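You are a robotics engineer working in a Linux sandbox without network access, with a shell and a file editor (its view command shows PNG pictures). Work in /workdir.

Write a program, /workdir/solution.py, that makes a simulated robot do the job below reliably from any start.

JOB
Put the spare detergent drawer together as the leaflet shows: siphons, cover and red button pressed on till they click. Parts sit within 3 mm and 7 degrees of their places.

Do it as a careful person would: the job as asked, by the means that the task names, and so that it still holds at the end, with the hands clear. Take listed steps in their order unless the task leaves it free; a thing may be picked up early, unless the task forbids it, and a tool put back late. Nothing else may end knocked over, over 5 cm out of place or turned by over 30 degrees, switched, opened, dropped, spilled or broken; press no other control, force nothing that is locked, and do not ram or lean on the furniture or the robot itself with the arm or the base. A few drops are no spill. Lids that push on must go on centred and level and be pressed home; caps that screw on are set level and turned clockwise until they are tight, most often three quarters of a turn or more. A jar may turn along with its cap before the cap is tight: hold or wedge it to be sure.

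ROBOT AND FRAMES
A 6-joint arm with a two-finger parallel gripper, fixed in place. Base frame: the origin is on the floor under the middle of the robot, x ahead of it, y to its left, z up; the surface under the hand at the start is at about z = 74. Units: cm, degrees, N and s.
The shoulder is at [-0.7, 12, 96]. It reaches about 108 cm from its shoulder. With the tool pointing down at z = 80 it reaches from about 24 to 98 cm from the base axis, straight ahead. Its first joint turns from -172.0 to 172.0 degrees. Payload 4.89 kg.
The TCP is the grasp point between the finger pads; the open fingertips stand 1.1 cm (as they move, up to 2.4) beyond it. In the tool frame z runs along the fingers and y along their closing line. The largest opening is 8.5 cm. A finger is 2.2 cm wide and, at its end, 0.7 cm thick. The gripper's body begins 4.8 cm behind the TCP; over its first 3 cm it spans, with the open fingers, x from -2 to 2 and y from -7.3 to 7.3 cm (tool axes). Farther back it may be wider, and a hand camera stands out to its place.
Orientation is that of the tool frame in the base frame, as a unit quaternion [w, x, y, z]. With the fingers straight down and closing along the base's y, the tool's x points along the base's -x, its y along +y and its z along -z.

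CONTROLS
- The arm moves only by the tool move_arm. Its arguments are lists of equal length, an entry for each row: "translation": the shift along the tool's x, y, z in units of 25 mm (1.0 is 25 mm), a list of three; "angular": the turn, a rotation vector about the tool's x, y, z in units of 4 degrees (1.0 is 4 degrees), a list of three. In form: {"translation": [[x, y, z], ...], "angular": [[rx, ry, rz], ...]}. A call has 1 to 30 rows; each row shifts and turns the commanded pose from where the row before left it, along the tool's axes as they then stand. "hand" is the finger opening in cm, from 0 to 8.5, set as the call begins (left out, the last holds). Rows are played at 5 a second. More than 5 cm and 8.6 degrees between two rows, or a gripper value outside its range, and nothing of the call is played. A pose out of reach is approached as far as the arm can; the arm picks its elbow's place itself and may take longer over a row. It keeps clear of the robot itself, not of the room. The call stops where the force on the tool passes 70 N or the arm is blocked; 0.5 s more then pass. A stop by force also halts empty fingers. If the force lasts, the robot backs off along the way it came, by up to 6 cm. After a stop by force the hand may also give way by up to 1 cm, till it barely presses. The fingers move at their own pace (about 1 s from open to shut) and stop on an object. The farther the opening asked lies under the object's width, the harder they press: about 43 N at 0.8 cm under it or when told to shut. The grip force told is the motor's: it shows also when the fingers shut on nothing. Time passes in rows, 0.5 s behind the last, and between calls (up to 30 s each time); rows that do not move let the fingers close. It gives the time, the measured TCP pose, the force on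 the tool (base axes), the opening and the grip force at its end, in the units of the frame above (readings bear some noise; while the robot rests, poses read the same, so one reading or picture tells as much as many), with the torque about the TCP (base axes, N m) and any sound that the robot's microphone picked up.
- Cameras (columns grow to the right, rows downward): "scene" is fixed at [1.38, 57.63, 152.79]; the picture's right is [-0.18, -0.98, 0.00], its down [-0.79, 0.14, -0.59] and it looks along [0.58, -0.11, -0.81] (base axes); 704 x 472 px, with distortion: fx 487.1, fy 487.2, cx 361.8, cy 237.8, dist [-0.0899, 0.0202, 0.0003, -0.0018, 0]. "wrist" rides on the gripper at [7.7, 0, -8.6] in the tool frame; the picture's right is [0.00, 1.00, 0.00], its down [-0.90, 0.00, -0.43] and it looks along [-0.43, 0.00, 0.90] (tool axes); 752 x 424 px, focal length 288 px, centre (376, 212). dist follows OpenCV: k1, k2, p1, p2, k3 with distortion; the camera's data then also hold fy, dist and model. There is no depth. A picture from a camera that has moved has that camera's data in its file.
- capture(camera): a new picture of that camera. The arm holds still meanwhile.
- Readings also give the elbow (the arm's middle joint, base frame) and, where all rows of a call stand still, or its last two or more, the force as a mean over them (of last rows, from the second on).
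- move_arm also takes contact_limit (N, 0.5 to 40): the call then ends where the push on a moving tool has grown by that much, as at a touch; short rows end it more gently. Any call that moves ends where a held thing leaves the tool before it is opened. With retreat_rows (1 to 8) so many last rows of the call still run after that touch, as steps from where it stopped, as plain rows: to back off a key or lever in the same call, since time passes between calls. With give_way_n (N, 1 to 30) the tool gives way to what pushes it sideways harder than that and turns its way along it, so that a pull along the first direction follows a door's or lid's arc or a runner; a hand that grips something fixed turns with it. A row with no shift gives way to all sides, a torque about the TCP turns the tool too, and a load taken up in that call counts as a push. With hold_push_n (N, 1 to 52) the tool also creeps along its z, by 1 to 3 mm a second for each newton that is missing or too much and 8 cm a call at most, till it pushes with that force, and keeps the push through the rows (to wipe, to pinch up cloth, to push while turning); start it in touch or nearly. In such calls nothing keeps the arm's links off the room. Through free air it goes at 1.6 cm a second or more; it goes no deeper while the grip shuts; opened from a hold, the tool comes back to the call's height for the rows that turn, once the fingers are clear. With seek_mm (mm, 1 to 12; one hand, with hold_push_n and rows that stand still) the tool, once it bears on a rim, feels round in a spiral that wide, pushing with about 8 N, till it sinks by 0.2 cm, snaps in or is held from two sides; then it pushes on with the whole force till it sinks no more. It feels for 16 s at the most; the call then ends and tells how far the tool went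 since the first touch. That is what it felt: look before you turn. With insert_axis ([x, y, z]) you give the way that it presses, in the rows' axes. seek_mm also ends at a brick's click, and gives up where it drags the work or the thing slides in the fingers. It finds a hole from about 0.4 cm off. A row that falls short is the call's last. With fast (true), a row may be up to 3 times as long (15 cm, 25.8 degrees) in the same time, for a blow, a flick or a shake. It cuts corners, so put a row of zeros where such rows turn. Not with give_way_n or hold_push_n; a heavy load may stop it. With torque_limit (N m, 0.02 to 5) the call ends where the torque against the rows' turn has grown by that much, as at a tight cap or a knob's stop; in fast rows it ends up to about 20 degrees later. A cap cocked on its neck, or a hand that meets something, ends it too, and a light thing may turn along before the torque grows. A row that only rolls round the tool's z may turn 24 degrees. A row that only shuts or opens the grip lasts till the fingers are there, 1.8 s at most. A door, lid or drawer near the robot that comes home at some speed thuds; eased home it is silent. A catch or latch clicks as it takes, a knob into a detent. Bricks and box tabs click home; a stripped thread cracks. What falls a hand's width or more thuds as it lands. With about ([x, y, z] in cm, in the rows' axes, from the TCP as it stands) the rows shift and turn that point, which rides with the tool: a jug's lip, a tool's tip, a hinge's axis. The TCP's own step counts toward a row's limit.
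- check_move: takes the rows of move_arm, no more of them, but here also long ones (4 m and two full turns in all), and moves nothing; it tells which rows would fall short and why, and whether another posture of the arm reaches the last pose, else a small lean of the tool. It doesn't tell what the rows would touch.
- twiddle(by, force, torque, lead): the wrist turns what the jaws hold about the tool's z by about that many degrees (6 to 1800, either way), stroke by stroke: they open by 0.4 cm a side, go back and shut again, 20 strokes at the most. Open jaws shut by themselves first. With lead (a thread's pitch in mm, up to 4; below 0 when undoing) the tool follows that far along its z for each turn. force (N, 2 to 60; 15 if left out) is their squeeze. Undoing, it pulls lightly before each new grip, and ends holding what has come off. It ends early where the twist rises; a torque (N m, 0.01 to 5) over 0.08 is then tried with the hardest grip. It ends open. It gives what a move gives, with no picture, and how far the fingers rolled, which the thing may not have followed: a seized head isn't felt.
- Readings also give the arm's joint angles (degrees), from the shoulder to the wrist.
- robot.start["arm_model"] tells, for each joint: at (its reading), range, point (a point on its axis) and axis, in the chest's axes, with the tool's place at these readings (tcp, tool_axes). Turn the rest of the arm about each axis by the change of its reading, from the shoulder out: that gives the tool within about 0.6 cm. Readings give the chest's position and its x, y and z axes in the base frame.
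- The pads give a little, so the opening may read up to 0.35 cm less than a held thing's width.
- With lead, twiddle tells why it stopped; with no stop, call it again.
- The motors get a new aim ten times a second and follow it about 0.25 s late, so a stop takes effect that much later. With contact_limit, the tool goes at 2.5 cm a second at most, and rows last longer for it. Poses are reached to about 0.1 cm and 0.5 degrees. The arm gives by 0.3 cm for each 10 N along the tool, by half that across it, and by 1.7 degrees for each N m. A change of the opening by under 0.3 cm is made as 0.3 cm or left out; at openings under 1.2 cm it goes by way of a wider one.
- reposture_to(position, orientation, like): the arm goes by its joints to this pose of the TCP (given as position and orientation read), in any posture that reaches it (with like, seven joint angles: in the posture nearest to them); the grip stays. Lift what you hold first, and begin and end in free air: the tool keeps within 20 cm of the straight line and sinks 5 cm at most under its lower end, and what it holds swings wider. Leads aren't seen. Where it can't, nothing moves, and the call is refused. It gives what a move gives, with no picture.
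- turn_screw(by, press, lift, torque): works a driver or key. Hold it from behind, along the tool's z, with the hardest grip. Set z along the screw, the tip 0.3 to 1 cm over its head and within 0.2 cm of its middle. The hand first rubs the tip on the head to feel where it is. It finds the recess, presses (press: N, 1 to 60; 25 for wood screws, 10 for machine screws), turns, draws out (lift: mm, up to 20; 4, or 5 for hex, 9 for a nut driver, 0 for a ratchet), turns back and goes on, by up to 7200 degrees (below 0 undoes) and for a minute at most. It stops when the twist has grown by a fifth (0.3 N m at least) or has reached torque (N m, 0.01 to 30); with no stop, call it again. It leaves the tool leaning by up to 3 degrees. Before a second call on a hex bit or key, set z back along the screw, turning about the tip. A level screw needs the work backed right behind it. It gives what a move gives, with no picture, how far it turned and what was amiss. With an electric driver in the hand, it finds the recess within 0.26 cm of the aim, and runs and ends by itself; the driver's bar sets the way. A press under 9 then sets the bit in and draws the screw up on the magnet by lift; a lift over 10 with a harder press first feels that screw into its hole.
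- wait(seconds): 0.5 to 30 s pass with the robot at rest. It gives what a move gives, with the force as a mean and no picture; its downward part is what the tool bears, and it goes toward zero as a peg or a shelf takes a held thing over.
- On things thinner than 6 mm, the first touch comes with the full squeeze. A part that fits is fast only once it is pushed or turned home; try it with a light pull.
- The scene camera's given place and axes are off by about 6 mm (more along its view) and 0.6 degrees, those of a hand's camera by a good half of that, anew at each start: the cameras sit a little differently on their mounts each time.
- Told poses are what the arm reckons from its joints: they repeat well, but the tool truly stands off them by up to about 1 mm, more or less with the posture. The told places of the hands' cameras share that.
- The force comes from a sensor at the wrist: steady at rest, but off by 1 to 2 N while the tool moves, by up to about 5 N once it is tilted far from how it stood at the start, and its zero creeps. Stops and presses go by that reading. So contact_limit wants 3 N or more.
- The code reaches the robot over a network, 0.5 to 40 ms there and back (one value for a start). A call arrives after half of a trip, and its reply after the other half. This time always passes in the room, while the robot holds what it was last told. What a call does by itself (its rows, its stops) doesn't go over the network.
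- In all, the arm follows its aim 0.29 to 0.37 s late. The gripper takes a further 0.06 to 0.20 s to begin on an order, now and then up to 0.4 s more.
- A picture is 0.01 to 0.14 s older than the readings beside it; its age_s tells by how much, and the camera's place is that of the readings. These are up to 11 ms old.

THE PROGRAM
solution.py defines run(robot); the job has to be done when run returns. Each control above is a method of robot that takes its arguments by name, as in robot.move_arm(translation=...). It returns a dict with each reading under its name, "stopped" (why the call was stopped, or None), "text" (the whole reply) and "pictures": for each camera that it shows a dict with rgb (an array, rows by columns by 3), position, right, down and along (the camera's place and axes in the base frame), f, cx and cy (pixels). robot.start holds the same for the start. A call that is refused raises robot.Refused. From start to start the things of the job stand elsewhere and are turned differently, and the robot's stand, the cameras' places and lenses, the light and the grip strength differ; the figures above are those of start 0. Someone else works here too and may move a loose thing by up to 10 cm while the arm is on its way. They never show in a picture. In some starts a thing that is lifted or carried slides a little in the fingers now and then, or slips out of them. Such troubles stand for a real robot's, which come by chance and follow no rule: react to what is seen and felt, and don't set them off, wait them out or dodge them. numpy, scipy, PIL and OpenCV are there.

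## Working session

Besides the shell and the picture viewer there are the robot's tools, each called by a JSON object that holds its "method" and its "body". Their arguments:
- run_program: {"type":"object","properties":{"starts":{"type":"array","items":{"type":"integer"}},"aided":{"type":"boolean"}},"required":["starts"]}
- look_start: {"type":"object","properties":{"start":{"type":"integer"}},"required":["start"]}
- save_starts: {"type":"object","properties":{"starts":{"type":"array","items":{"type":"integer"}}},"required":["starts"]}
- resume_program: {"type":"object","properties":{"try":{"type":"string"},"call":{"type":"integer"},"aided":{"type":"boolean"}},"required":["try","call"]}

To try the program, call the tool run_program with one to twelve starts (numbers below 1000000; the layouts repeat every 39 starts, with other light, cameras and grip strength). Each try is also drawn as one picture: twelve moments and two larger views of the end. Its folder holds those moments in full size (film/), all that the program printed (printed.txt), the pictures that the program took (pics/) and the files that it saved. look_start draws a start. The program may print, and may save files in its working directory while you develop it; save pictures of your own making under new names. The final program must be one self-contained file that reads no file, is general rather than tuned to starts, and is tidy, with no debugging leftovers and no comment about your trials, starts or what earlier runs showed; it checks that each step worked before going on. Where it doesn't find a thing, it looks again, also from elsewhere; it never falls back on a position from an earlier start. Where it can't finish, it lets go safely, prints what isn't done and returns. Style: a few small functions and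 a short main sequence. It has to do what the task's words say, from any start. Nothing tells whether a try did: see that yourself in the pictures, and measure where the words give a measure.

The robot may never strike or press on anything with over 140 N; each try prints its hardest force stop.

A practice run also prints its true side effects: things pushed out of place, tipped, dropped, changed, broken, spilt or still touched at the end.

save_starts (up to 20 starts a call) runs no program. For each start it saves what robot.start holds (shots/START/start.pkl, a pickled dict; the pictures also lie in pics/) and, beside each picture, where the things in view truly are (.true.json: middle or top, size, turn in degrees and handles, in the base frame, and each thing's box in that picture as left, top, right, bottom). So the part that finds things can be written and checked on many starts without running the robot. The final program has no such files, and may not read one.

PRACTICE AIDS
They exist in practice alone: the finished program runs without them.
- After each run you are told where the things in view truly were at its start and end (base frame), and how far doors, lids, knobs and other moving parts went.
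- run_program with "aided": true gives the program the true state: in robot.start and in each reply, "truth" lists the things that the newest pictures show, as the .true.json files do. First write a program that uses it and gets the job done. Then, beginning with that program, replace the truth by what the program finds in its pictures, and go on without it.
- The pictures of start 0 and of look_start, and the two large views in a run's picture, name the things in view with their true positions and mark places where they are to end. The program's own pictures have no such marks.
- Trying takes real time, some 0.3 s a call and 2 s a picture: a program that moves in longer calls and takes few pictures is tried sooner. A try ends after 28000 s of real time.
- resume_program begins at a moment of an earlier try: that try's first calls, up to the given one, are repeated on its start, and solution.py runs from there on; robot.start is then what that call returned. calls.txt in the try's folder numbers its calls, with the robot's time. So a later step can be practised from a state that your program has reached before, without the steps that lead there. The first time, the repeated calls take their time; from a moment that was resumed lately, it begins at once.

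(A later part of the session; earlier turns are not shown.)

```bash
cd /workdir && cat src/24_parts.py src/26_find.py src/30_arm.py
```

```text
# ---------------------------------------------------------------- the parts

UPRIGHT, INVERTED = np.eye(4), turn(X, 180)
ON_FACE, ON_BACK = turn(X, 90), turn(X, -90)
ON_ENDS = [turn(Y, 90), turn(Y, -90)]


# A place to hold a part: its middle, the closing line, the width, how far the fingertips may
# pass the middle (best first), and a cost for using it.
Grip = namedtuple("Grip", "middle axis width depths cost")


class Part(Body):
    """A part of the drawer.

    seat is its place in the tub, entry the height over the seat at which it is clear of the tub, and
    short how far over the seat the fingers may have to let it go. period is the turn about its upright axis after
    which it is the same; rests are the ways it may lie, and from the awkward ones it takes two moves to stand it up.
    It is pushed home at the point press; marks rates a pose by the print and holes in the pictures."""

    def __init__(self, name, shape, tone, seat, entry, period, rests, grips,
                 awkward=(INVERTED,), short=0.15, press=None, clicks=False, stands=True, marks=None):
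        self.tone, self.tops_only = tone, shape is PANEL
        super().__init__(shape, None if self.tops_only else tone, 0.05 if shape is GRILLE else 0.03)
        self.name, self.seat, self.entry, self.short, self.period = name, seat, entry, short, period
        self.rests, self.grips, self.clicks, self.stands = rests, grips, clicks, stands
        self.halfway = [rest for rest in rests if not any(rest is other for other in (UPRIGHT, *awkward))]
        self.press = press or (0, 0, shape.high[2])
        self.marks = marks or (lambda pose, views: 0.0)
        self.radius = np.linalg.norm(shape.high - shape.middle)
        self.engaged = min(0.62 * entry, 1.8)
        self.twins = [turn(Z, yaw) for yaw in range(0, 360, period)]

    def rest_of(self, pose):
        """The way of lying that is nearest to a pose."""
        return max((rest @ twin for rest in self.rests for twin in self.twins), key=lambda r: r[2, :3] @ pose[2, :3])

    def attitudes(self, anyhow):
        """The ways the part may lie on level ground, or else anyhow."""
        askew = [turn(X, lean) @ turn(Z, roll) for lean in range(20, 180, 28) for roll in range(0, self.period, 30)]
        for rest in askew if anyhow else self.rests:
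            for yaw in np.arange(0, self.period if abs(rest[2, 2]) > 0.99 else 360, 24 if anyhow else 15):
                yield turn(Z, yaw) @ rest


def face_shades(pose, views, face, half):
    """The brightness over a patch of a part's face, from each view that sees the patch squarely enough."""
    points = grid(pose @ face, *half, min(half) / 8)
    for view in views:
        facing = unit(view.pose[:3, 3] - (pose @ face)[:3, 3]) @ (pose @ face)[:3, 2]
        shade = view.plan(view.rgb.max(2), points)
        if facing > 0.25 and shade.min() > 0:
            yield shade / shade.mean(), facing


def hole_marks(pose, views, top, half):
    """Positive where the underside shows a dark hole, negative where the top shows one."""
    score = 0.0
    for face, sign in ((INVERTED, 1), (shift(z=top), -1)):
        for shade, facing in face_shades(pose, views, face, (half, half)):
            score += sign * facing * np.clip(1 - shade[5:-5, 5:-5].mean() - 0.06, -0.06, 0.15)
    return 2 * score


def button_marks(pose, views):
    """Positive where the button's ribs are on its top and its hole is underneath."""
    ribs = sum(np.std(np.diff(shade.mean(1))) - np.std(np.diff(shade.mean(0)))
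               for shade, _ in face_shades(pose, views, shift(z=BUTTON.high[2]), (0.65, 0.65)))
    return 0.14 * np.tanh((hole_marks(pose, views, BUTTON.high[2], 0.85) + np.clip(10 * ribs, -0.1, 0.1)) / 0.14)


def grille_marks(pose, views):
    """Positive where the slots run from the grille's tab to its foot."""
    score = 0.0
    for twin in (UPRIGHT, turn(Z, 180)):
        for shade, _ in face_shades(pose, views, twin @ shift(0, -0.15, 2.3) @ ON_FACE, (2.4, 1.2)):
            along, across = (np.abs(np.diff(shade, axis=axis)).mean() for axis in (0, 1))
            score += (across - along) / (across + along + 0.02)
    return 0.25 * score / len(views)


def panel_marks(pose, views):
    """Positive where the black band lies along the top of the panel's front and the ledge is on its back."""
    score = 0.0
    for face, sign in ((shift(0, -1.6, 3.3) @ ON_FACE, 1), (shift(0, 0, 3.3) @ ON_FACE @ turn(Y, 180), 0)):
        for shade, facing in face_shades(pose, views, face, (6.5, 2.5)):
            band = np.clip(shade[:5].mean() - shade[-5:].mean(), -0.6, 0.6)
            score += facing * (band - 0.2 if sign else 0.2 - abs(band))
    behind = [view for view in views if apply(inv(pose), view.pose[:3, 3])[1] > 3]
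    ledge = fit(LEDGE_BODY, pose, behind, spread(0.05, 0.2), reaches=(2, 1.5))[1] - 0.25 if behind else 0
    return np.clip(score, -0.2, 0.2) + 0.4 * ledge


def siphon(colour):
    grips = [Grip((0, 0, z), turn(Z, yaw)[:3, 0], width, (0.9, 0.65, 0.45), cost)
             for yaw in range(0, 180, 15) for z, width, cost in ((3.1, 2.0, 0), (1.0, 1.6, 2))]
    grips.append(Grip((0, 0, 1.94), Z, 3.88, (0.6, 0.3, 0.0), 1))
    return Part(f"{colour} siphon", SIPHON, colour, shift(*PIPES[f"{colour} siphon"], 0.45), 2.65, 15,
                [UPRIGHT, turn(X, 86), INVERTED], grips, clicks=True)


def slide(name, shape, tone, x, y, marks=None):
    (_, half), (_, thin), _ = shape.boxes[0]
    grips = [Grip((0, 0, 5.3), Y, 1.2, (0.7, 0.45), 0), Grip((0, 0, 5.3), X, 3.2, (0.7, 0.45, 0.3, 0.15), 1)]
    grips += [Grip((0, 0, z), X, 2 * half, (0.6, 0.35, 0.15), 3) for z in (3.9, 2.3, 0.7)]
    grips += [Grip((side, 0, top / 2), Z, top, (0.6, 0.35, 0.15), 3)
              for side, top in ((0, 5.9), (-2.8, 4.6), (2.8, 4.6))]
    grips += [Grip((side * (half - 0.6), 0, z), Y, 2 * thin, (0.7, 0.4), 3) for side in (-1, 1) for z in (3.6, 0.6)]
    on_edge = [INVERTED, ON_ENDS[0]]
    return Part(name, shape, tone, shift(x, y, 0.3), 4.3, 180, [UPRIGHT, turn(X, 84)] + on_edge, grips,
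                awkward=on_edge, stands=False, marks=marks)


LEDGE_BODY = Body(Shape([LEDGE]), contrast=0.03)
GREEN_SIPHON, BLUE_SIPHON = siphon("green"), siphon("blue")
GREY_GRILLE = slide("grey grille", GRILLE, "plastic", 3.045, 6.122, grille_marks)
TEAL_GATE = slide("teal gate", GATE, "teal", -3.435, 4.012)
BLUE_COVER = Part("siphon cover", COVER, "pale blue", shift(3.04, -2.255, 4.0), 0.6, 180, [UPRIGHT],
                  [Grip((0, 0, 1.9), Y, 1.2, (0.65, 0.45), 0), Grip((0, 0, 1.9), X, 4.38, (0.65, 0.45), 1)],
                  clicks=True)
RED_BUTTON = Part("red button", BUTTON, "red", shift(-3.407, 9.835, 3.0), 1.4, 180,
                  [UPRIGHT, ON_FACE, ON_ENDS[0], INVERTED],
                  [Grip((0, 0, 1.6), axis, 2.0, (0.8, 0.6, 0.4, 0.0), 0) for axis in (X, Y)]
                  + [Grip((0, 0, 1.2), Z, 2.4, (0.6, 0.3, 0.0), 1)],
                  clicks=True, marks=button_marks)
FRONT_PANEL = Part("front panel", PANEL, "plastic", shift(0, -8.62, 0.1), 4.7, 360,
                   [UPRIGHT, ON_FACE, ON_BACK, INVERTED] + ON_ENDS,
                   [Grip((x, -0.8, 5.8), Y, 1.6, (0.8, 0.5, 0.2, -0.1), abs(x) / 4) for x in (0, -3, 3)]
                   + [Grip((x, 0.55, 3.1), X, 1.1, (0.45, 0.3, 0.2), 0.5) for x in (-7.25, 7.25)]
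                   + [Grip((x, -0.8, 3.3), Z, 6.6, (0.55, 0.3), abs(x) / 4) for x in (0, -3, 3)],
                   awkward=(INVERTED, ON_BACK), press=(0, -0.8, 6.6), marks=panel_marks)
GEL_INSERT = Part("yellow insert", INSERT, "yellow", shift(-3.435, -5.85, 0.3), 4.5, 180,
                  [UPRIGHT, ON_FACE, ON_ENDS[0], INVERTED],
                  [Grip((0, 0, z), axis, width, (depth,), cost) for axis, width in ((X, 5.6), (Y, 4.6))
                   for z, depth, cost in ((5.1, 0.9, 0), (5.1, 0.5, 1.5), (2.9, 0, 1), (0.7, 0.9, 1))]
                  + [Grip((0, 0, 2.89), Z, 5.78, (0.0, -0.6), 3)],
                  short=0.75, press=(0, 2.16, 5.78))
PARTS = [GREEN_SIPHON, BLUE_SIPHON, GREY_GRILLE, BLUE_COVER, TEAL_GATE, RED_BUTTON, FRONT_PANEL, GEL_INSERT]
# ---------------------------------------------------------------- finding parts

class Bench:
    """Where the tub and the parts are believed to be."""

    def __init__(self, tub):
        self.tub, self.poses = tub, {}

    def solids(self, but=None):
        return [(TUB, self.tub), (RACKS, self.tub)] + [
            (part.shape, pose) for part, pose in self.poses.items() if part is not but]

    @property
    def safe_height(self):
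        """The height that clears whatever may stand on the board."""
        tops = [apply(pose, part.shape.corners)[:, 2].max() for part, pose in self.poses.items()]
        return max(tops + [self.tub[2, 3] + PANEL.high[2]]) + 1.2

    def ground(self, points, margin=0.0):
        """The height of the board, taken wider by a margin, or else of the table under points."""
        local = apply(inv(self.tub), points)[..., :2]
        on_board = ((local > BOARD.low[:2] - margin) & (local < BOARD.high[:2] + margin)).all(-1)
        return self.tub[2, 3] - BOARD_THICKNESS * ~on_board

    def set_down(self, shape, attitude, place):
        """The pose in an attitude that has its middle over a place and stands on the ground there."""
        pose = frame(attitude[:3, :3], place - attitude[:3, :3] @ shape.middle)
        return shift(z=self.ground(place) - apply(pose, shape.corners)[:, 2].min()) @ pose

    def telling(self, view, part):
        """How much each pixel looks like the part, and the pixels in which that can stand for nothing else."""
        tone, mask, alike = view.tone(part.tone), view.clear.copy(), []
        if part.shape is SIPHON:
            alike = [(PIPE_MARKS, self.tub)]
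        elif part.tone == "plastic":
            alike = [(p.shape, pose) for p, pose in self.poses.items() if p is not part]
            alike += [(TUB, self.tub)] if part is FRONT_PANEL else []
        for shape, pose in alike:
            mask &= 1 - view.silhouette(shape, pose)
        if part is GREY_GRILLE:
            tone = tone * view.bluer(view.silhouette(TUB, self.tub) * view.clear > 0)
        return tone * mask, mask.astype(np.float32)

    def sightings(self, part, views):
        """Places in front of the leaflet at which the pictures show the part's tone, best first."""
        half = 26.5 if part.tone == "plastic" else 30
        points = grid(self.tub @ shift(0, 16.5 - half, 0.5), 52, half, 0.5)
        found, seen = sum(np.array([view.plan(image, points) for image in self.telling(view, part)]) for view in views)
        score = cv2.GaussianBlur((found / (seen + 0.3)).astype(np.float32), (0, 0), 0.8 * part.radius)
        places, least = [], max(0.06, 0.3 * score.max())
        while len(places) < 3 and score.max() > least:
            places.append(points[np.unravel_index(score.argmax(), score.shape)])
            score[np.linalg.norm(points - places[-1], axis=2) < part.radius + 2] = 0
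        return places

    def headroom(self, shape, pose):
        """How far a posed shape floats over the ground; below zero it is sunk into it."""
        points = apply(pose, shape.skin)
        return np.min(points[:, 2] - self.ground(points, -0.25))

    def sights(self, part, views, place):
        sights = [Sight(view, *self.telling(view, part), place, 1.3 * part.radius + 2, self.solids(but=part))
                  for view in views]
        return [sight for sight in sights if sight.area * sight.step ** 2 > 0.1 * part.radius ** 2]

    def rate(self, part, guess, sights):
        """Fit the part from a guess. Returns its pose and how well that is borne out, from 0 to about 1."""
        views = [sight.view for sight in sights]
        pose, share = fit(part, guess, views, level(0.25, 0.25, 4, 3), self.solids(but=part), search=8)
        room = min(self.headroom(part.shape, pose), TUB.distance(apply(inv(self.tub) @ pose, part.shape.skin)).min())
        return pose, np.sqrt(share * overlap(part, pose, sights)) - 0.15 * np.clip(abs(room - 0.05) - 0.15, 0, 0.6)

    def locate(self, part, views, place, hints=(), anyhow=False):
        """The part's best pose near a place, and its merit. hints are poses worth a try; with anyhow
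        the part is taken to lean on something."""
        sights = self.sights(part, views, place)
        if not sights:
            return None, 0.0
        guesses = [align(part, self.set_down(part.shape, attitude, place), sights, self)
                   for attitude in part.attitudes(anyhow)]
        distinct = []
        for guess in sorted(guesses, key=lambda pose: -overlap(part, pose, sights))[:120 if anyhow else 30]:
            fresh = all(apart(guess @ twin, other)[1] > 40 for other in distinct for twin in part.twins)
            if fresh and len(distinct) < (20 if anyhow else 2 * len(part.rests)):
                distinct.append(guess)
        tried = [self.rate(part, polish(part, guess, sights), sights) for guess in distinct]
        tried += [self.rate(part, hint, sights) for hint in hints]
        views = [sight.view for sight in sights]
        return likeliest(part, tried, views)

    def shown(self, part, views):
        """Whether the pictures show the part where it is believed to be."""
        sights = self.sights(part, views, apply(self.poses[part], part.shape.middle))
        return bool(sights) and overlap(part, self.poses[part], sights) > 0.45

    def levelled(self, part, pose, views):
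        """The pose made exact where the part plainly lies flat; a round part is rolled to its plain attitude."""
        about = shift(*part.shape.middle)
        if part.shape is SIPHON and 30 < tilt(pose) < 150:
            pose = pose @ turn(Z, -np.degrees(np.arctan2(pose[2, 0], pose[2, 1])))
        lean = np.cross(part.rest_of(pose)[2, :3], pose[2, :3])
        if np.linalg.norm(lean) * part.radius < 0.12:
            pose = pose @ about @ from_twist(np.r_[0, 0, 0, lean]) @ inv(about)
            pose = fit(part, pose, views, level(0.2, 0.2, 2, 0.02), self.solids(but=part), reaches=(2, 1.5))[0]
        return pose

    def search(self, part, views, around=None):
        """The part's best pose in the pictures, or only close around a place, and how well they bear it out."""
        found = [self.locate(part, views, place) for place in self.sightings(part, views)
                 if around is None or np.linalg.norm(place - around) < 12 + part.radius]
        return max(found, key=lambda f: f[1], default=(None, 0.0))

    def seat(self, part, like):
        """The part's place in the tub, turned the way that is nearest to a pose."""
        return min((self.tub @ part.seat @ twin for twin in part.twins), key=lambda seat: apart(seat, like)[1])

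    def seated(self, part, views):
        """A part's pose fitted by its edges at its seat, and whether the pictures show it there."""
        seat, middle = self.seat(part, self.poses[part]), shift(*part.shape.middle)
        pose, share = fit(part, seat, views, spread(0.2, 2), self.solids(part), search=10)
        distance, angle = apart(seat @ middle, pose @ middle)
        return pose, share > (0.48 if part.tone == "plastic" else 0.3) and distance < 0.25 and angle < 4

    def holds(self, part, pose):
        """Whether a part at a pose is in its seat, or has at least entered it."""
        seat = self.seat(part, pose)
        x, y, z = apply(inv(seat) @ pose, part.shape.middle) - part.shape.middle
        return np.hypot(x, y) < 0.3 and z < part.engaged and apart(seat, pose)[1] < 6


class Sight:
    """A small picture of one tone round a place, as a camera aimed at that place would take it."""

    def __init__(self, view, tone, mask, place, radius, screens):
        self.view, self.eye, self.step = view, view.pose[:3, 3], radius / 40
        along = unit(place - self.eye)
        right = unit(np.cross(view.pose[:3, 1], along))
        self.axes, self.range = np.c_[right, np.cross(along, right), along], np.linalg.norm(place - self.eye)
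        points = grid(frame(self.axes, place), radius, radius, self.step)
        self.open = view.plan(mask, points) > 0.99
        self.tone = (view.plan(tone, points) * self.open).astype(np.float32)
        self.area = self.tone.sum()
        for shape, pose in screens:
            blank = self.open & (self.tone < 0.3)
            if self.area and blank.any() and shape.near(apply(inv(pose), place), radius + 8):
                nearer = points[blank] - 0.25 * radius * unit(points[blank] - self.eye)
                self.open[blank] = ~shape.hides(apply(inv(pose), nearer), apply(inv(pose), self.eye))

    def draw(self, shape, pose, tops_only=False):
        mask = np.zeros(self.open.shape, np.uint8)
        for hull in shape.hulls:
            points = apply(pose, hull)
            if tops_only:
                up = np.abs(pose[2, :3]).argmax()
                points = points[(hull[:, up] - hull[:, up].mean()) * pose[2, up] > 0]
            local = (points - self.eye) @ self.axes
            pixels = 8 * (40 + local[:, :2] / local[:, 2:] * self.range / self.step)
            cv2.fillConvexPoly(mask, cv2.convexHull(np.round(pixels).astype(np.int32)), 1, shift=3)
        return mask * self.open


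def likeliest(part, found, views):
    """Of poses with their merits, the one that the part's marks also speak for."""
    return max((f for f in found if f[0] is not None), default=(None, 0.0),
               key=lambda f: f[1] + part.marks(f[0], views) - 0.04 * (f[0][2, 2] < -0.7))


def centroid(mask):
    moments = cv2.moments(mask.astype(np.float32))
    return np.array([moments["m10"], moments["m01"]]) / moments["m00"] if moments["m00"] > 1 else np.full(2, 40.0)


def align(part, pose, sights, bench, rounds=3):
    """Shift a pose, near the ground, until its silhouettes are centred on the tone in all sights."""
    rows = np.vstack([sight.axes[:, :2].T for sight in sights] + [0.3 * Z])
    for _ in range(rounds):
        offsets = [s.step * (centroid(s.tone) - centroid(s.draw(part.shape, pose, part.tops_only))) for s in sights]
        drop = bench.set_down(part.shape, pose, apply(pose, part.shape.middle))[2, 3] - pose[2, 3]
        pose = shift(*np.linalg.lstsq(rows, np.r_[np.ravel(offsets), 0.3 * drop], rcond=None)[0]) @ pose
    return pose


def polish(part, pose, sights):
    """Turn and shift a pose in small steps for as long as the overlap grows."""
    best = overlap(part, pose, sights)
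    for size in (1, 1, 0.5, 0.25):
        across = max(pose[:3, :3].T, key=lambda axis: abs(axis @ pose[:3, 0]) - abs(axis[2]))
        steps = [turn(axis, 7 * size) for axis in (Z, across, np.cross(Z, across))]
        for step in steps + [shift(*(0.4 * size * axis)) for axis in (X, Y, Z)]:
            for move in (step, inv(step)):
                about = shift(*apply(pose, part.shape.middle))
                moved = about @ move @ inv(about) @ pose
                score = overlap(part, moved, sights)
                if score > best + 0.004:
                    pose, best = moved, score
    return pose


def overlap(part, pose, sights):
    """How well a posed part's silhouettes and its tone cover each other, from 0 to 1."""
    both = either = 0.0
    for sight in sights:
        whole = sight.draw(part.shape, pose)
        toned = sight.draw(part.shape, pose, True) if part.tops_only else whole
        both += (toned * sight.tone).sum()
        either += toned.sum() + sight.area - (whole * sight.tone).sum() + 1
    return both / either
# ---------------------------------------------------------------- arm

JOINT_MARGINS = np.array([5, 5, -1, 12, 5, 5, 6])


class Chain:
    """Forward and inverse kinematics from the arm model that the robot tells."""

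    def __init__(self, start):
        model, chest = start["arm_model"], np.array(start["chest position"])
        self.rest, self.limits = np.array(model["at"], float), np.array(model["range"], float)
        self.points, self.axes = np.array(model["point"]) + chest, unit(model["axis"])
        self.crosses = [np.cross(np.eye(3), axis) for axis in self.axes]
        self.tool = frame(tool_pose(start)[:3, :3], np.array(model["tcp"]) + chest)

    def forward(self, joints):
        """The tool's pose, and a point and the axis of each joint."""
        rot, pos, points, axes = np.eye(3), np.zeros(3), [], []
        for point, axis, k, angle in zip(self.points, self.axes, self.crosses, np.radians(joints - self.rest)):
            points.append(rot @ point + pos)
            axes.append(rot @ axis)
            rot = rot @ (np.eye(3) + np.sin(angle) * k + (1 - np.cos(angle)) * k @ k)
            pos = points[-1] - rot @ point
        return frame(rot, pos) @ self.tool, np.array(points), np.array(axes)

    def seed(self, pose):
        """The start's posture, swung towards the pose and with the wrist rolled to match it."""
        joints = self.rest.copy()
        goal, home = pose[:2, 3] - self.points[0, :2], self.tool[:2, 3] - self.points[0, :2]
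        joints[0] += np.degrees(np.arctan2(home[0] * goal[1] - home[1] * goal[0], home @ goal))
        rest = inv(self.forward(joints)[0]) @ pose
        joints[6] += np.degrees(np.arctan2(rest[1, 0] - rest[0, 1], rest[0, 0] + rest[1, 1]))
        return joints

    def within(self, joints, caution):
        """Whether joint angles keep away from the limits, and from a straight wrist, by a share of the margins."""
        free = np.minimum(joints - self.limits[:, 0], self.limits[:, 1] - joints)
        return (free >= caution * JOINT_MARGINS).all() and abs(joints[5] - 90) < 90 - 20 * caution

    def solve(self, pose):
        """Joint angles for a pose, or None if it is out of reach."""
        joints = self.seed(pose)
        for _ in range(25):
            tool, points, axes = self.forward(joints)
            error = np.r_[pose[:3, 3] - tool[:3, 3], 30 * rotvec(pose @ inv(tool))]
            if np.abs(error).max() < 1e-3:
                joints[6] = (joints[6] + 180) % 360 - 180
                return joints if self.within(joints, 0.3) else None
            jacobian = np.c_[np.cross(axes, tool[:3, 3] - points), 30 * axes].T
            step = np.linalg.solve(jacobian.T @ jacobian + 0.05 * np.eye(7), jacobian.T @ error)
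            joints = joints + np.degrees(step) * min(1, 0.5 / max(np.abs(step).max(), 1e-9))
        return None


def tool_pose(reading):
    w, x, y, z = reading["orientation"]
    return frame(Rotation.from_quat([x, y, z, w]).as_matrix(), reading["position"])


def line(start, goal, step=3.0, swing=7.0):
    """Poses along the straight way to a goal, at most a step and a swing apart."""
    length, angle = apart(start, goal)
    count = max(1, int(np.ceil(max(length / step, angle / swing))))
    twist = to_twist(inv(start) @ goal)
    return [start @ from_twist(twist * k / count) for k in range(1, count + 1)]


def rows_along(start, poses):
    steps = np.array([to_twist(inv(a) @ b) for a, b in zip([start] + poses, poses)])
    return (steps[:, :3] / 2.5).tolist(), (np.degrees(steps[:, 3:]) / 4).tolist()


class Trouble(Exception):
    """A step went wrong in a way that calls for a fresh look and another try."""


class Arm:
    """The robot's controls, in poses."""

    def __init__(self, robot):
        self.robot, self.reading, self.chain = robot, robot.start, Chain(robot.start)
        first = View(robot.start["pictures"]["wrist"])
        self.mount, self.fault, self.gain = inv(self.pose) @ first.told, np.eye(4), None
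        self.clicked = False

    @property
    def pose(self):
        return tool_pose(self.reading)

    @property
    def gap(self):
        return self.reading["finger_gap"]

    def play(self, poses, **options):
        """Run through poses. Returns why the arm stopped early, or None."""
        shifts, turns = rows_along(self.pose, poses)
        for k in range(0, len(shifts), 30):
            try:
                self.reading = self.robot.move_arm(translation=shifts[k:k + 30], angular=turns[k:k + 30], **options)
            except self.robot.Refused as refusal:
                raise Trouble(f"a move was refused ({refusal})") from refusal
            self.clicked |= bool(re.search(r"heard:.*(snap|click)", self.reading["text"]))
            if self.reading["stopped"]:
                break
        return self.reading["stopped"]

    def move(self, poses, **options):
        """Run through poses and come to rest, where nothing should be in the way."""
        reason = self.play(poses + poses[-1:], **options)
        if reason:
            raise Trouble(reason)

    def slide(self, way, step=2.0, **options):
        """Shift the hand without turning it. Returns why it stopped early, or None."""
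        return self.play(line(self.pose, shift(*way) @ self.pose, step), **options)

    def align(self, goal):
        """Go to a pose close by. The arm ignores very small steps, so the way leads over a detour."""
        start = self.pose
        turning = apart(start, goal)[1] > 0.3
        goal = goal if turning else frame(start[:3, :3], goal[:3, 3])
        detour = shift(z=0.3) @ goal @ turn(Z, 1.5 * turning)
        self.move(line(start, detour) + [detour, goal])

    def swing(self, start, goal):
        """Poses along a straight line, with the hand turning the way that its joints allow."""
        joints, target = np.array(self.reading["joint angles"]), self.chain.solve(goal)
        if target is None:
            raise Trouble("a pose is out of reach")
        count = int(max(apart(start, goal)[0] / 3, np.abs(target - joints).sum() / 12, 1)) + 1
        error = rotvec(inv(self.chain.forward(joints)[0]) @ start)
        return [frame((self.chain.forward(joints + s * (target - joints))[0]
                       @ from_twist(np.r_[0, 0, 0, (1 - s) * error]))[:3, :3],
                      start[:3, 3] + s * (goal[:3, 3] - start[:3, 3])) for s in np.linspace(0, 1, count + 1)[1:]]

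    def push(self, force, rows=5, **options):
        """Bear straight down with a force."""
        self.play([self.pose] * rows, hold_push_n=force, **options)

    def seek(self):
        """Feel round for the opening on whose rim the held part stands, and sink into it."""
        self.push(10, seek_mm=4, insert_axis=(-self.pose[2, :3]).tolist())

    def set_gap(self, gap):
        self.play([self.pose], hand=float(np.clip(gap, 0, WIDE_OPEN)))

    def look(self):
        view = View(self.robot.capture(camera="wrist")["pictures"]["wrist"], self.gain)
        return view.ride(self.mount, self.fault, self.gap)

    def viewpoint(self, target, heading, lean, distance):
        """The tool pose that aims the hand's camera at a point, leaning from the vertical."""
        camera = frame(pos=target) @ turn(Z, heading) @ turn(Y, -lean) @ DOWN @ turn(Z, 90) @ shift(z=-distance)
        return camera @ inv(self.mount)
```

```bash
cd /workdir && cat src/40_plan.py src/50_work.py
```

```text
# ---------------------------------------------------------------- planning

# Where a part lies, how to take it (the tool's pose in the part's frame, the width held, the opening
# to come with, and the side to come from, in the part's axes) and where to put it.
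Plan = namedtuple("Plan", "source grasp width opening side target")
STANDOFF = 4.0
ROOMY = 1.0
STEEPEST = 62
OPEN_ROW = -23


def room(cloud, solids):
    """The least distance between points with radii and posed shapes, up to ROOMY."""
    least = ROOMY
    for shape, pose in solids:
        local = apply(inv(pose), cloud[:, :3])
        near = shape.near(local, cloud[:, 3:] + least)
        if near.any():
            least = min(least, (shape.distance(local[near]) - cloud[near, 3]).min())
    return least


def placed(cloud, pose):
    return np.c_[apply(pose, cloud[:, :3]), cloud[:, 3]]


class Planner:
    """Chooses grasps, places and viewpoints that the arm reaches without touching anything."""

    def __init__(self, arm, bench):
        self.arm, self.bench, self.solved, self.failed = arm, bench, {}, []

    def joints(self, tool):
        """The joint angles for a pose if it is in reach with the wrist well over the table."""
        chain, key = self.arm.chain, tuple(np.round(np.r_[3 * tool[:3, 3], 60 * tool[:3, :3].ravel()]))
        if key not in self.solved:
            joints = chain.solve(tool)
            fine = joints is not None and chain.within(joints, 1)
            self.solved[key] = joints if fine and chain.forward(joints)[1][3:6, 2].min() > TABLE_Z + 13 else None
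        return self.solved[key]

    def over(self, tool, gap, load=()):
        """The pose straight above at which the hand and the points of its load clear everything on the bench."""
        cloud = np.vstack([hand_cloud(round(gap, 1))] + [(*point, 0) for point in load])
        lowest = (apply(tool, cloud[:, :3])[:, 2] - cloud[:, 3]).min()
        tool = shift(z=max(0, self.bench.safe_height - lowest)) @ tool
        depth = -room(placed(cloud, tool), [(LEAFLET, self.bench.tub @ LEAFLET_PLACE)])
        return shift(z=2 * max(0, depth)) @ tool

    def reaches(self, tool, gap, load=()):
        """Whether the arm gets to a pose from above."""
        return self.joints(tool) is not None and self.joints(self.over(tool, gap, load)) is not None

    def shunned(self, tool):
        """How many steps have failed with the hand at about this pose."""
        return sum(np.less(apart(tool, other), (1.5, 20)).all() for other in self.failed)

    def crowding(self, tool, gaps, but=None):
        """A cost for how near the hand comes to things, the ground and the leaflet; infinite if it touches."""
        cloud = placed(np.vstack([hand_cloud(round(gap, 1)) for gap in gaps]), tool)
        height = (cloud[:, 2] - cloud[:, 3] - self.bench.ground(cloud[:, :3], 0.15)).min()
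        free = room(cloud, self.bench.solids(but)) if height > 0.1 else 0
        leaflet = room(cloud, [(LEAFLET, self.bench.tub @ LEAFLET_PLACE)]) if free > 0.08 else -9
        return np.inf if leaflet < -3 else 0.3 / free - 0.3 + 0.02 / height + 0.6 * (ROOMY - leaflet)

    def grasps(self, part, pose):
        """Ways to hold a part that lies at a pose, as (cost, grasp, width), cheapest first."""
        found = []
        for grip, sign, angle in itertools.product(part.grips, (1, -1), range(0, 360, 15)):
            closing = sign * np.asarray(grip.axis)
            slope = abs(pose[2, :3] @ closing)
            first = -Z if abs(closing[2]) < 0.5 else Y
            hand = frame(np.c_[np.cross(closing, first), closing, first], grip.middle) @ turn(Y, angle)
            lean = 180 - tilt(pose @ hand)
            if slope > 0.7 or lean > STEEPEST:
                continue
            for (rank, depth), side in itertools.product(enumerate(grip.depths), (0, -0.55, 0.55, -0.85, 0.85)):
                cost = grip.cost + 0.35 * rank + (lean / 40) ** 2 + 4 * slope + 0.2 * bool(angle % 90)
                cost += bool(side) * (0.1 if lean > 20 else 0.8) + (abs(side) > 0.6)
                found.append((cost, hand @ shift(side, 0, depth - fingertip(grip.width)), grip.width))
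        return sorted(found, key=lambda f: f[0])

    def approach(self, part, pose, grasp, width):
        """The cost of the best way to come to a grasp, the opening for it and the side to come from."""
        best, itself, tool = (np.inf, None, None), [(part.shape, pose)], pose @ grasp
        if room(placed(hand_cloud(round(width, 1)), tool), itself) < -0.1:
            return best
        for spare, side, cost in ((1.4, Z, 0), (1.4, -tool[:3, 2], 0.2), (0.7, Z, 0.2)):
            gap, start = round(min(width + spare, WIDE_OPEN), 1), shift(*(STANDOFF * side)) @ tool
            if best[0] > cost + 0.2:
                way = [shift(*(k * side)) @ tool for k in range(4)] + [shift(z=up) @ start for up in (0, 2, 4, 6)]
                free = min(room(placed(hand_cloud(gap), at), itself) for at in way)
                cost += 0.3 / free - 0.3 if free > 0.1 else np.inf
            if best[0] > cost + 0.2 and self.reaches(start, gap, apply(inv(grasp), part.shape.corners)):
                cost += self.crowding(tool, (width, gap), part) + self.crowding(start, (gap,), part)
                best = min(best, (cost, gap, side @ pose[:3, :3]), key=lambda b: b[0])
        return best

    def transfer(self, part, pose, targets, steepest=STEEPEST):
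        """The best plan to bring a part from a pose to one of the targets, or None."""
        best, plan = 12.0, None
        for cost, grasp, width in self.grasps(part, pose) if targets else ():
            if cost >= best:
                break
            near = [target for target in targets if 180 - tilt(target @ grasp) <= steepest]
            start = self.joints(pose @ grasp) if near else None
            if start is None:
                continue
            taking, opening, side = self.approach(part, pose, grasp, width)
            taking += 4 * self.shunned(pose @ grasp)
            for target in near:
                total = cost + taking + ((180 - tilt(target @ grasp)) / 40) ** 2 + self.shunned(target @ grasp)
                end = self.joints(target @ grasp) if total < best else None
                total += np.inf if end is None else np.abs(end - start).sum() / 600 + (end[6] / 170) ** 4
                if total < best and self.reaches(target @ grasp, width, apply(inv(grasp), part.shape.corners)):
                    total += self.crowding(target @ grasp, (width, width + 0.7), part)
                    if total < best:
                        best, plan = total, Plan(pose, grasp, width, opening, side, target)
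        return plan

    def open_places(self, part, attitudes):
        """Poses of a part, turned all ways, at the roomiest spot on the table in front of the board."""
        spots = grid(self.bench.tub @ shift(y=OPEN_ROW), 24, 2, 2).reshape(-1, 3)
        free = np.min([shape.distance(apply(inv(pose), spots)) for shape, pose in self.bench.solids(part)], axis=0)
        off_reach = np.abs(np.linalg.norm(spots[:, :2] - self.arm.chain.points[0, :2], axis=1) - 58)
        spot = spots[np.argmax(np.minimum(free, part.radius + 14) - 0.25 * off_reach)]
        return [self.bench.set_down(part.shape, turn(Z, yaw) @ attitude, spot)
                for attitude in attitudes for yaw in range(0, 360, 30)]

    def onward(self, part, pose):
        """A plan to take a part straight to its seat, or else to stand it up in the open. Failing that it goes
        in with the hand at a slant; what can't stand may need a steep one, and is then let go early."""
        def seats(short):
            return [self.bench.tub @ part.seat @ shift(z=short) @ twin for twin in part.twins]

        if plan := self.transfer(part, pose, seats(part.short), 8):
            return plan
        if not part.stands:
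            return self.transfer(part, pose, seats(part.engaged - 0.2))
        stood_up = tilt(pose) < 10 and apply(inv(self.bench.tub), pose[:3, 3])[1] < OPEN_ROW + 3
        return (self.transfer(part, pose, [] if stood_up else self.open_places(part, [UPRIGHT]))
                or self.transfer(part, pose, seats(part.short), 25))

    def next_move(self, part, pose):
        """A plan that brings a part onward; or else lays it in the open, if possible so that the next one can."""
        if plan := self.onward(part, pose):
            return plan
        places = self.open_places(part, part.halfway)
        while plan := self.transfer(part, pose, places):
            if self.onward(part, plan.target):
                return plan
            places = [place for place in places if apart(place, plan.target)[1] > 40]
        places = self.open_places(part, [pose])
        return self.transfer(part, pose, [place for place in places if np.greater(apart(place, pose), (8, 50)).any()])

    def parking(self, part, plan):
        """A place in the open for a part that is held as planned, in the attitude that it was taken in."""
        places = [place for place in self.open_places(part, [plan.source])
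                  if self.reaches(place @ plan.grasp, plan.width, apply(inv(plan.grasp), part.shape.corners))
                  and self.crowding(place @ plan.grasp, (plan.width + 0.7,), part) < 3]
        return min(places, key=lambda place: apart(place, plan.source)[1], default=plan.source)

    def fingertips_on(self, point, but=None):
        """A pose with the shut fingertips on a point, straight down unless that is out of reach; or None."""
        now, best, chosen = np.array(self.arm.reading["joint angles"]), np.inf, None
        for lean, yaw in itertools.product((0, 6, 12, 20), range(0, 360, 45)):
            tool = (frame(self.bench.tub[:3, :3], point) @ turn(Z, yaw) @ DOWN @ turn(X, lean)
                    @ shift(0, -0.5 * bool(lean), -fingertip(0)))
            if lean < best and self.reaches(tool, 0):
                cost = lean + np.abs(self.joints(tool) - now).sum() / 300
                cost += self.crowding(shift(z=0.5) @ tool, (0,), but)
                best, chosen = min((best, chosen), (cost, tool), key=lambda option: option[0])
        return chosen

    def viewpoints(self, place, distance, count, leans=(28, 42), points=None, but=None):
        """Poses from which to look at a place from well apart, with the points hidden as little as may be."""
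        points = place[None] if points is None else points
        now, options, chosen = np.array(self.arm.reading["joint angles"]), [], []
        for heading, (rank, lean) in itertools.product(range(0, 360, 20), enumerate(leans)):
            tool = self.arm.viewpoint(place, heading, lean, distance)
            joints = self.joints(tool)
            if joints is None or apply(tool, hand_cloud(WIDE_OPEN)[:, :3])[:, 2].min() < self.bench.safe_height:
                continue
            eye = (tool @ self.arm.mount)[:3, 3]
            hidden = np.any([shape.hides(apply(inv(pose), points), apply(inv(pose), eye))
                             for shape, pose in self.bench.solids(but)], axis=0)
            cost = 4 * hidden.mean() + 0.5 * rank + np.abs(joints - now).sum() / 500 + (joints[6] / 150) ** 2
            options.append((cost + 2 * self.crowding(tool, (WIDE_OPEN,)), unit(eye - place), tool))
        while options and len(chosen) < count:
            chosen.append(min(options, key=lambda o: o[0] + sum(
                4 * max(0, 0.65 - np.linalg.norm(o[1] - other[1])) / 0.65 for other in chosen)))
            options = [o for o in options if o is not chosen[-1] and np.isfinite(o[0])]
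        return [tool for cost, _, tool in chosen if np.isfinite(cost)]
# ---------------------------------------------------------------- looking and moving about

SURE = 0.58
SURVEY = [(24, 0), (0, -18), (-24, -6), (-22, 10), (24, -22), (24, 10), (0, 0), (-24, -26), (42, -8), (-42, -8)]
WALL_JOINT = (-0.39, 3.86, RIM)


class Worker:
    """The arm at the bench: it travels, looks, and keeps track of the part in the hand."""

    def __init__(self, arm, tub):
        self.arm, self.bench = arm, Bench(tub)
        self.planner = Planner(arm, self.bench)
        self.held, self.plan, self.as_taken, self.in_hand, self.done = None, None, None, None, set()

    @property
    def load(self):
        """The pose of the part in the hand."""
        return self.arm.pose @ self.in_hand

    @property
    def gripping(self):
        """Whether the fingers stand at the width of what they are to hold."""
        return max(self.plan.width - 0.45, 0.35 * self.plan.width) < self.arm.gap < self.plan.width + 0.25

    def over(self, tool):
        load = apply(self.in_hand, self.held.shape.corners) if self.held else ()
        return self.planner.over(tool, self.arm.gap, load)

    def rise(self):
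        high = self.over(self.arm.pose)
        if high[2, 3] > self.arm.pose[2, 3] + 0.3:
            self.arm.move(line(self.arm.pose, high, 1.5))

    def travel(self, goal, gap=None):
        """Go up, across and down to a pose; the fingers may take another opening on the way across."""
        self.rise()
        poses = [self.arm.pose]
        for pose in self.arm.swing(self.arm.pose, self.over(goal)):
            poses += line(poses[-1], self.over(pose), 4.0, 8.0)
        self.arm.move(poses[1:], **({} if gap is None else {"hand": float(gap)}))
        if self.arm.pose[2, 3] > goal[2, 3] + 0.3:
            self.arm.move(line(self.arm.pose, goal, 1.5), contact_limit=8)
        if apart(self.arm.pose, goal)[0] > 1:
            raise Trouble("the arm fell short")

    def tour(self, viewpoints):
        views = []
        for tool in viewpoints:
            self.travel(tool, WIDE_OPEN)
            views.append(self.arm.look())
        return views

    def touch(self, point, start, but=None):
        """Lower the shut fingertips onto a point from a height. Returns how far over it they met something."""
        tool = self.planner.fingertips_on(point, but)
        if tool is None:
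            raise Trouble("the fingers can't get to a place")
        self.travel(shift(z=start) @ tool, 0)
        self.arm.slide(tool[:3, 3] - 0.7 * Z - self.arm.pose[:3, 3], 0.2, contact_limit=4)
        if self.arm.pose[2, 3] > tool[2, 3] - 0.55:
            self.arm.push(5, 3)
        return self.arm.pose[2, 3] - tool[2, 3]

    def learn_camera(self):
        """Look at the tub from several sides and feel its height, to fix its pose and the hand camera's.
        Returns the views."""
        arm, bench, viewpoints = self.arm, self.bench, self.planner.viewpoints
        middle = apply(bench.tub, (0, 0, RIM))
        views = self.tour(viewpoints(middle, 23, 3) + viewpoints(middle, 27, 1, (55, 48))
                          + viewpoints(middle, 21, 1, (3, 12, 20)))
        bench.tub, arm.fault, count = calibrate(views, bench.tub, arm.fault, 1.0)
        higher = self.touch(apply(bench.tub, WALL_JOINT), 1.2) if count >= 3 else np.inf
        if abs(higher) > 0.6:
            raise Trouble("the pictures of the tub don't agree")
        bench.tub, arm.fault, _ = calibrate(views, shift(z=higher) @ bench.tub, arm.fault, 0.01)
        return views

    def survey(self, stops, views=()):
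        """Look over the bench from a number of stops and note where the missing parts are."""
        bench, views = self.bench, list(views)
        for x, y in SURVEY[:stops]:
            views += self.tour(self.planner.viewpoints(apply(bench.tub, (x, y, 0)), 36, 1, (15, 28, 42)))
        for part in sorted(PARTS, key=lambda p: p.tone == "plastic"):
            if part not in bench.poses and views:
                pose, merit = self.look_at_rack(views) if part is GREY_GRILLE else (None, 0)
                if merit < 0.5:
                    pose, merit = max((pose, merit), bench.search(part, views), key=lambda found: found[1])
                if merit > 0.35:
                    bench.poses[part] = pose

    def look_at_rack(self, views):
        """Look for the grille, which shows little colour, at its rack; from close by if the views don't do."""
        rack = apply(self.bench.tub, GRILLE_RACK)
        pose, merit = self.bench.locate(GREY_GRILLE, views, rack)
        if merit > 0.5:
            return pose, merit
        return self.bench.locate(GREY_GRILLE, self.tour(self.planner.viewpoints(rack, 24, 3, (42, 28))), rack)

    def review(self, views, around, but):
        """Note loose parts that have turned up close around a place."""
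        for part in PARTS:
            loose = part in self.bench.poses and part not in self.done and part is not but
            if loose and not self.bench.shown(part, views):
                pose, merit = self.bench.search(part, views, around)
                if merit > 0.5 and apart(pose, self.bench.poses[part])[0] < 11 + 2 * part.radius:
                    self.bench.poses[part] = pose

    def examine(self, part):
        """Find a loose part and measure its pose from close by."""
        for attempt in range(4):
            if part not in self.bench.poses:
                self.survey(3 + 3 * attempt)
            if part in self.bench.poses and self.measure(part, attempt > 0):
                return
        raise Trouble(f"the {part.name} is not to be seen")

    def measure(self, part, again):
        bench, guess = self.bench, self.bench.poses[part]
        place, points = apply(guess, part.shape.middle), apply(guess, part.shape.skin[::7])
        count, leans = 3 if again or part.period > 180 or part is RED_BUTTON else 2, (42, 28) if again else (28, 42)
        views = self.tour(self.planner.viewpoints(place, 20 + 0.7 * part.radius, count, leans, points, part))
        if not views:
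            raise Trouble(f"the camera can't get to the {part.name}")
        self.review(views, place, part)
        if part.tone == "plastic" and apart(guess, bench.seat(part, guess))[0] < 12:
            pose, home = bench.seated(part, views)
            if home:
                bench.poses[part] = pose
                return True
        pose, merit = bench.locate(part, views, place, [guess])
        if merit < SURE:
            pose, merit = max((pose, merit), bench.search(part, views), key=lambda found: found[1])
        if merit < SURE + 0.1 * again:
            near = place if pose is None else apply(pose, part.shape.middle)
            askew, its_merit = bench.locate(part, views, near, anyhow=True)
            pose, merit = likeliest(part, [(pose, merit), (askew, its_merit - 0.04)], views)
        if merit < 0.35:
            del bench.poses[part]
            return False
        bench.poses[part] = bench.levelled(part, pose, views)
        return merit > SURE - 0.1 * again and np.linalg.norm(apply(pose, part.shape.middle) - place) < 5

    def inspect(self, parts):
        """Look at parts that were put into the tub. Returns those that aren't in their seats."""
        bench, astray = self.bench, []
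        points = np.vstack([apply(bench.poses[part], part.shape.skin[::5]) for part in parts])
        points = points[points[:, 2] > bench.tub[2, 3] + RIM - 1]
        views = self.tour(self.planner.viewpoints(points.mean(0), 23, 3, points=points, but=parts[0]))
        if not views:
            raise Trouble("the camera can't get to the tub")
        bench.tub = fit(TUB_BODY, bench.tub, views, level(0.15, 0.01, 0.5, 0.02), bench.solids()[2:], search=6)[0]
        for part in parts:
            bench.poses[part], home = bench.seated(part, views)
            if not home:
                astray.append(part)
        return astray
```

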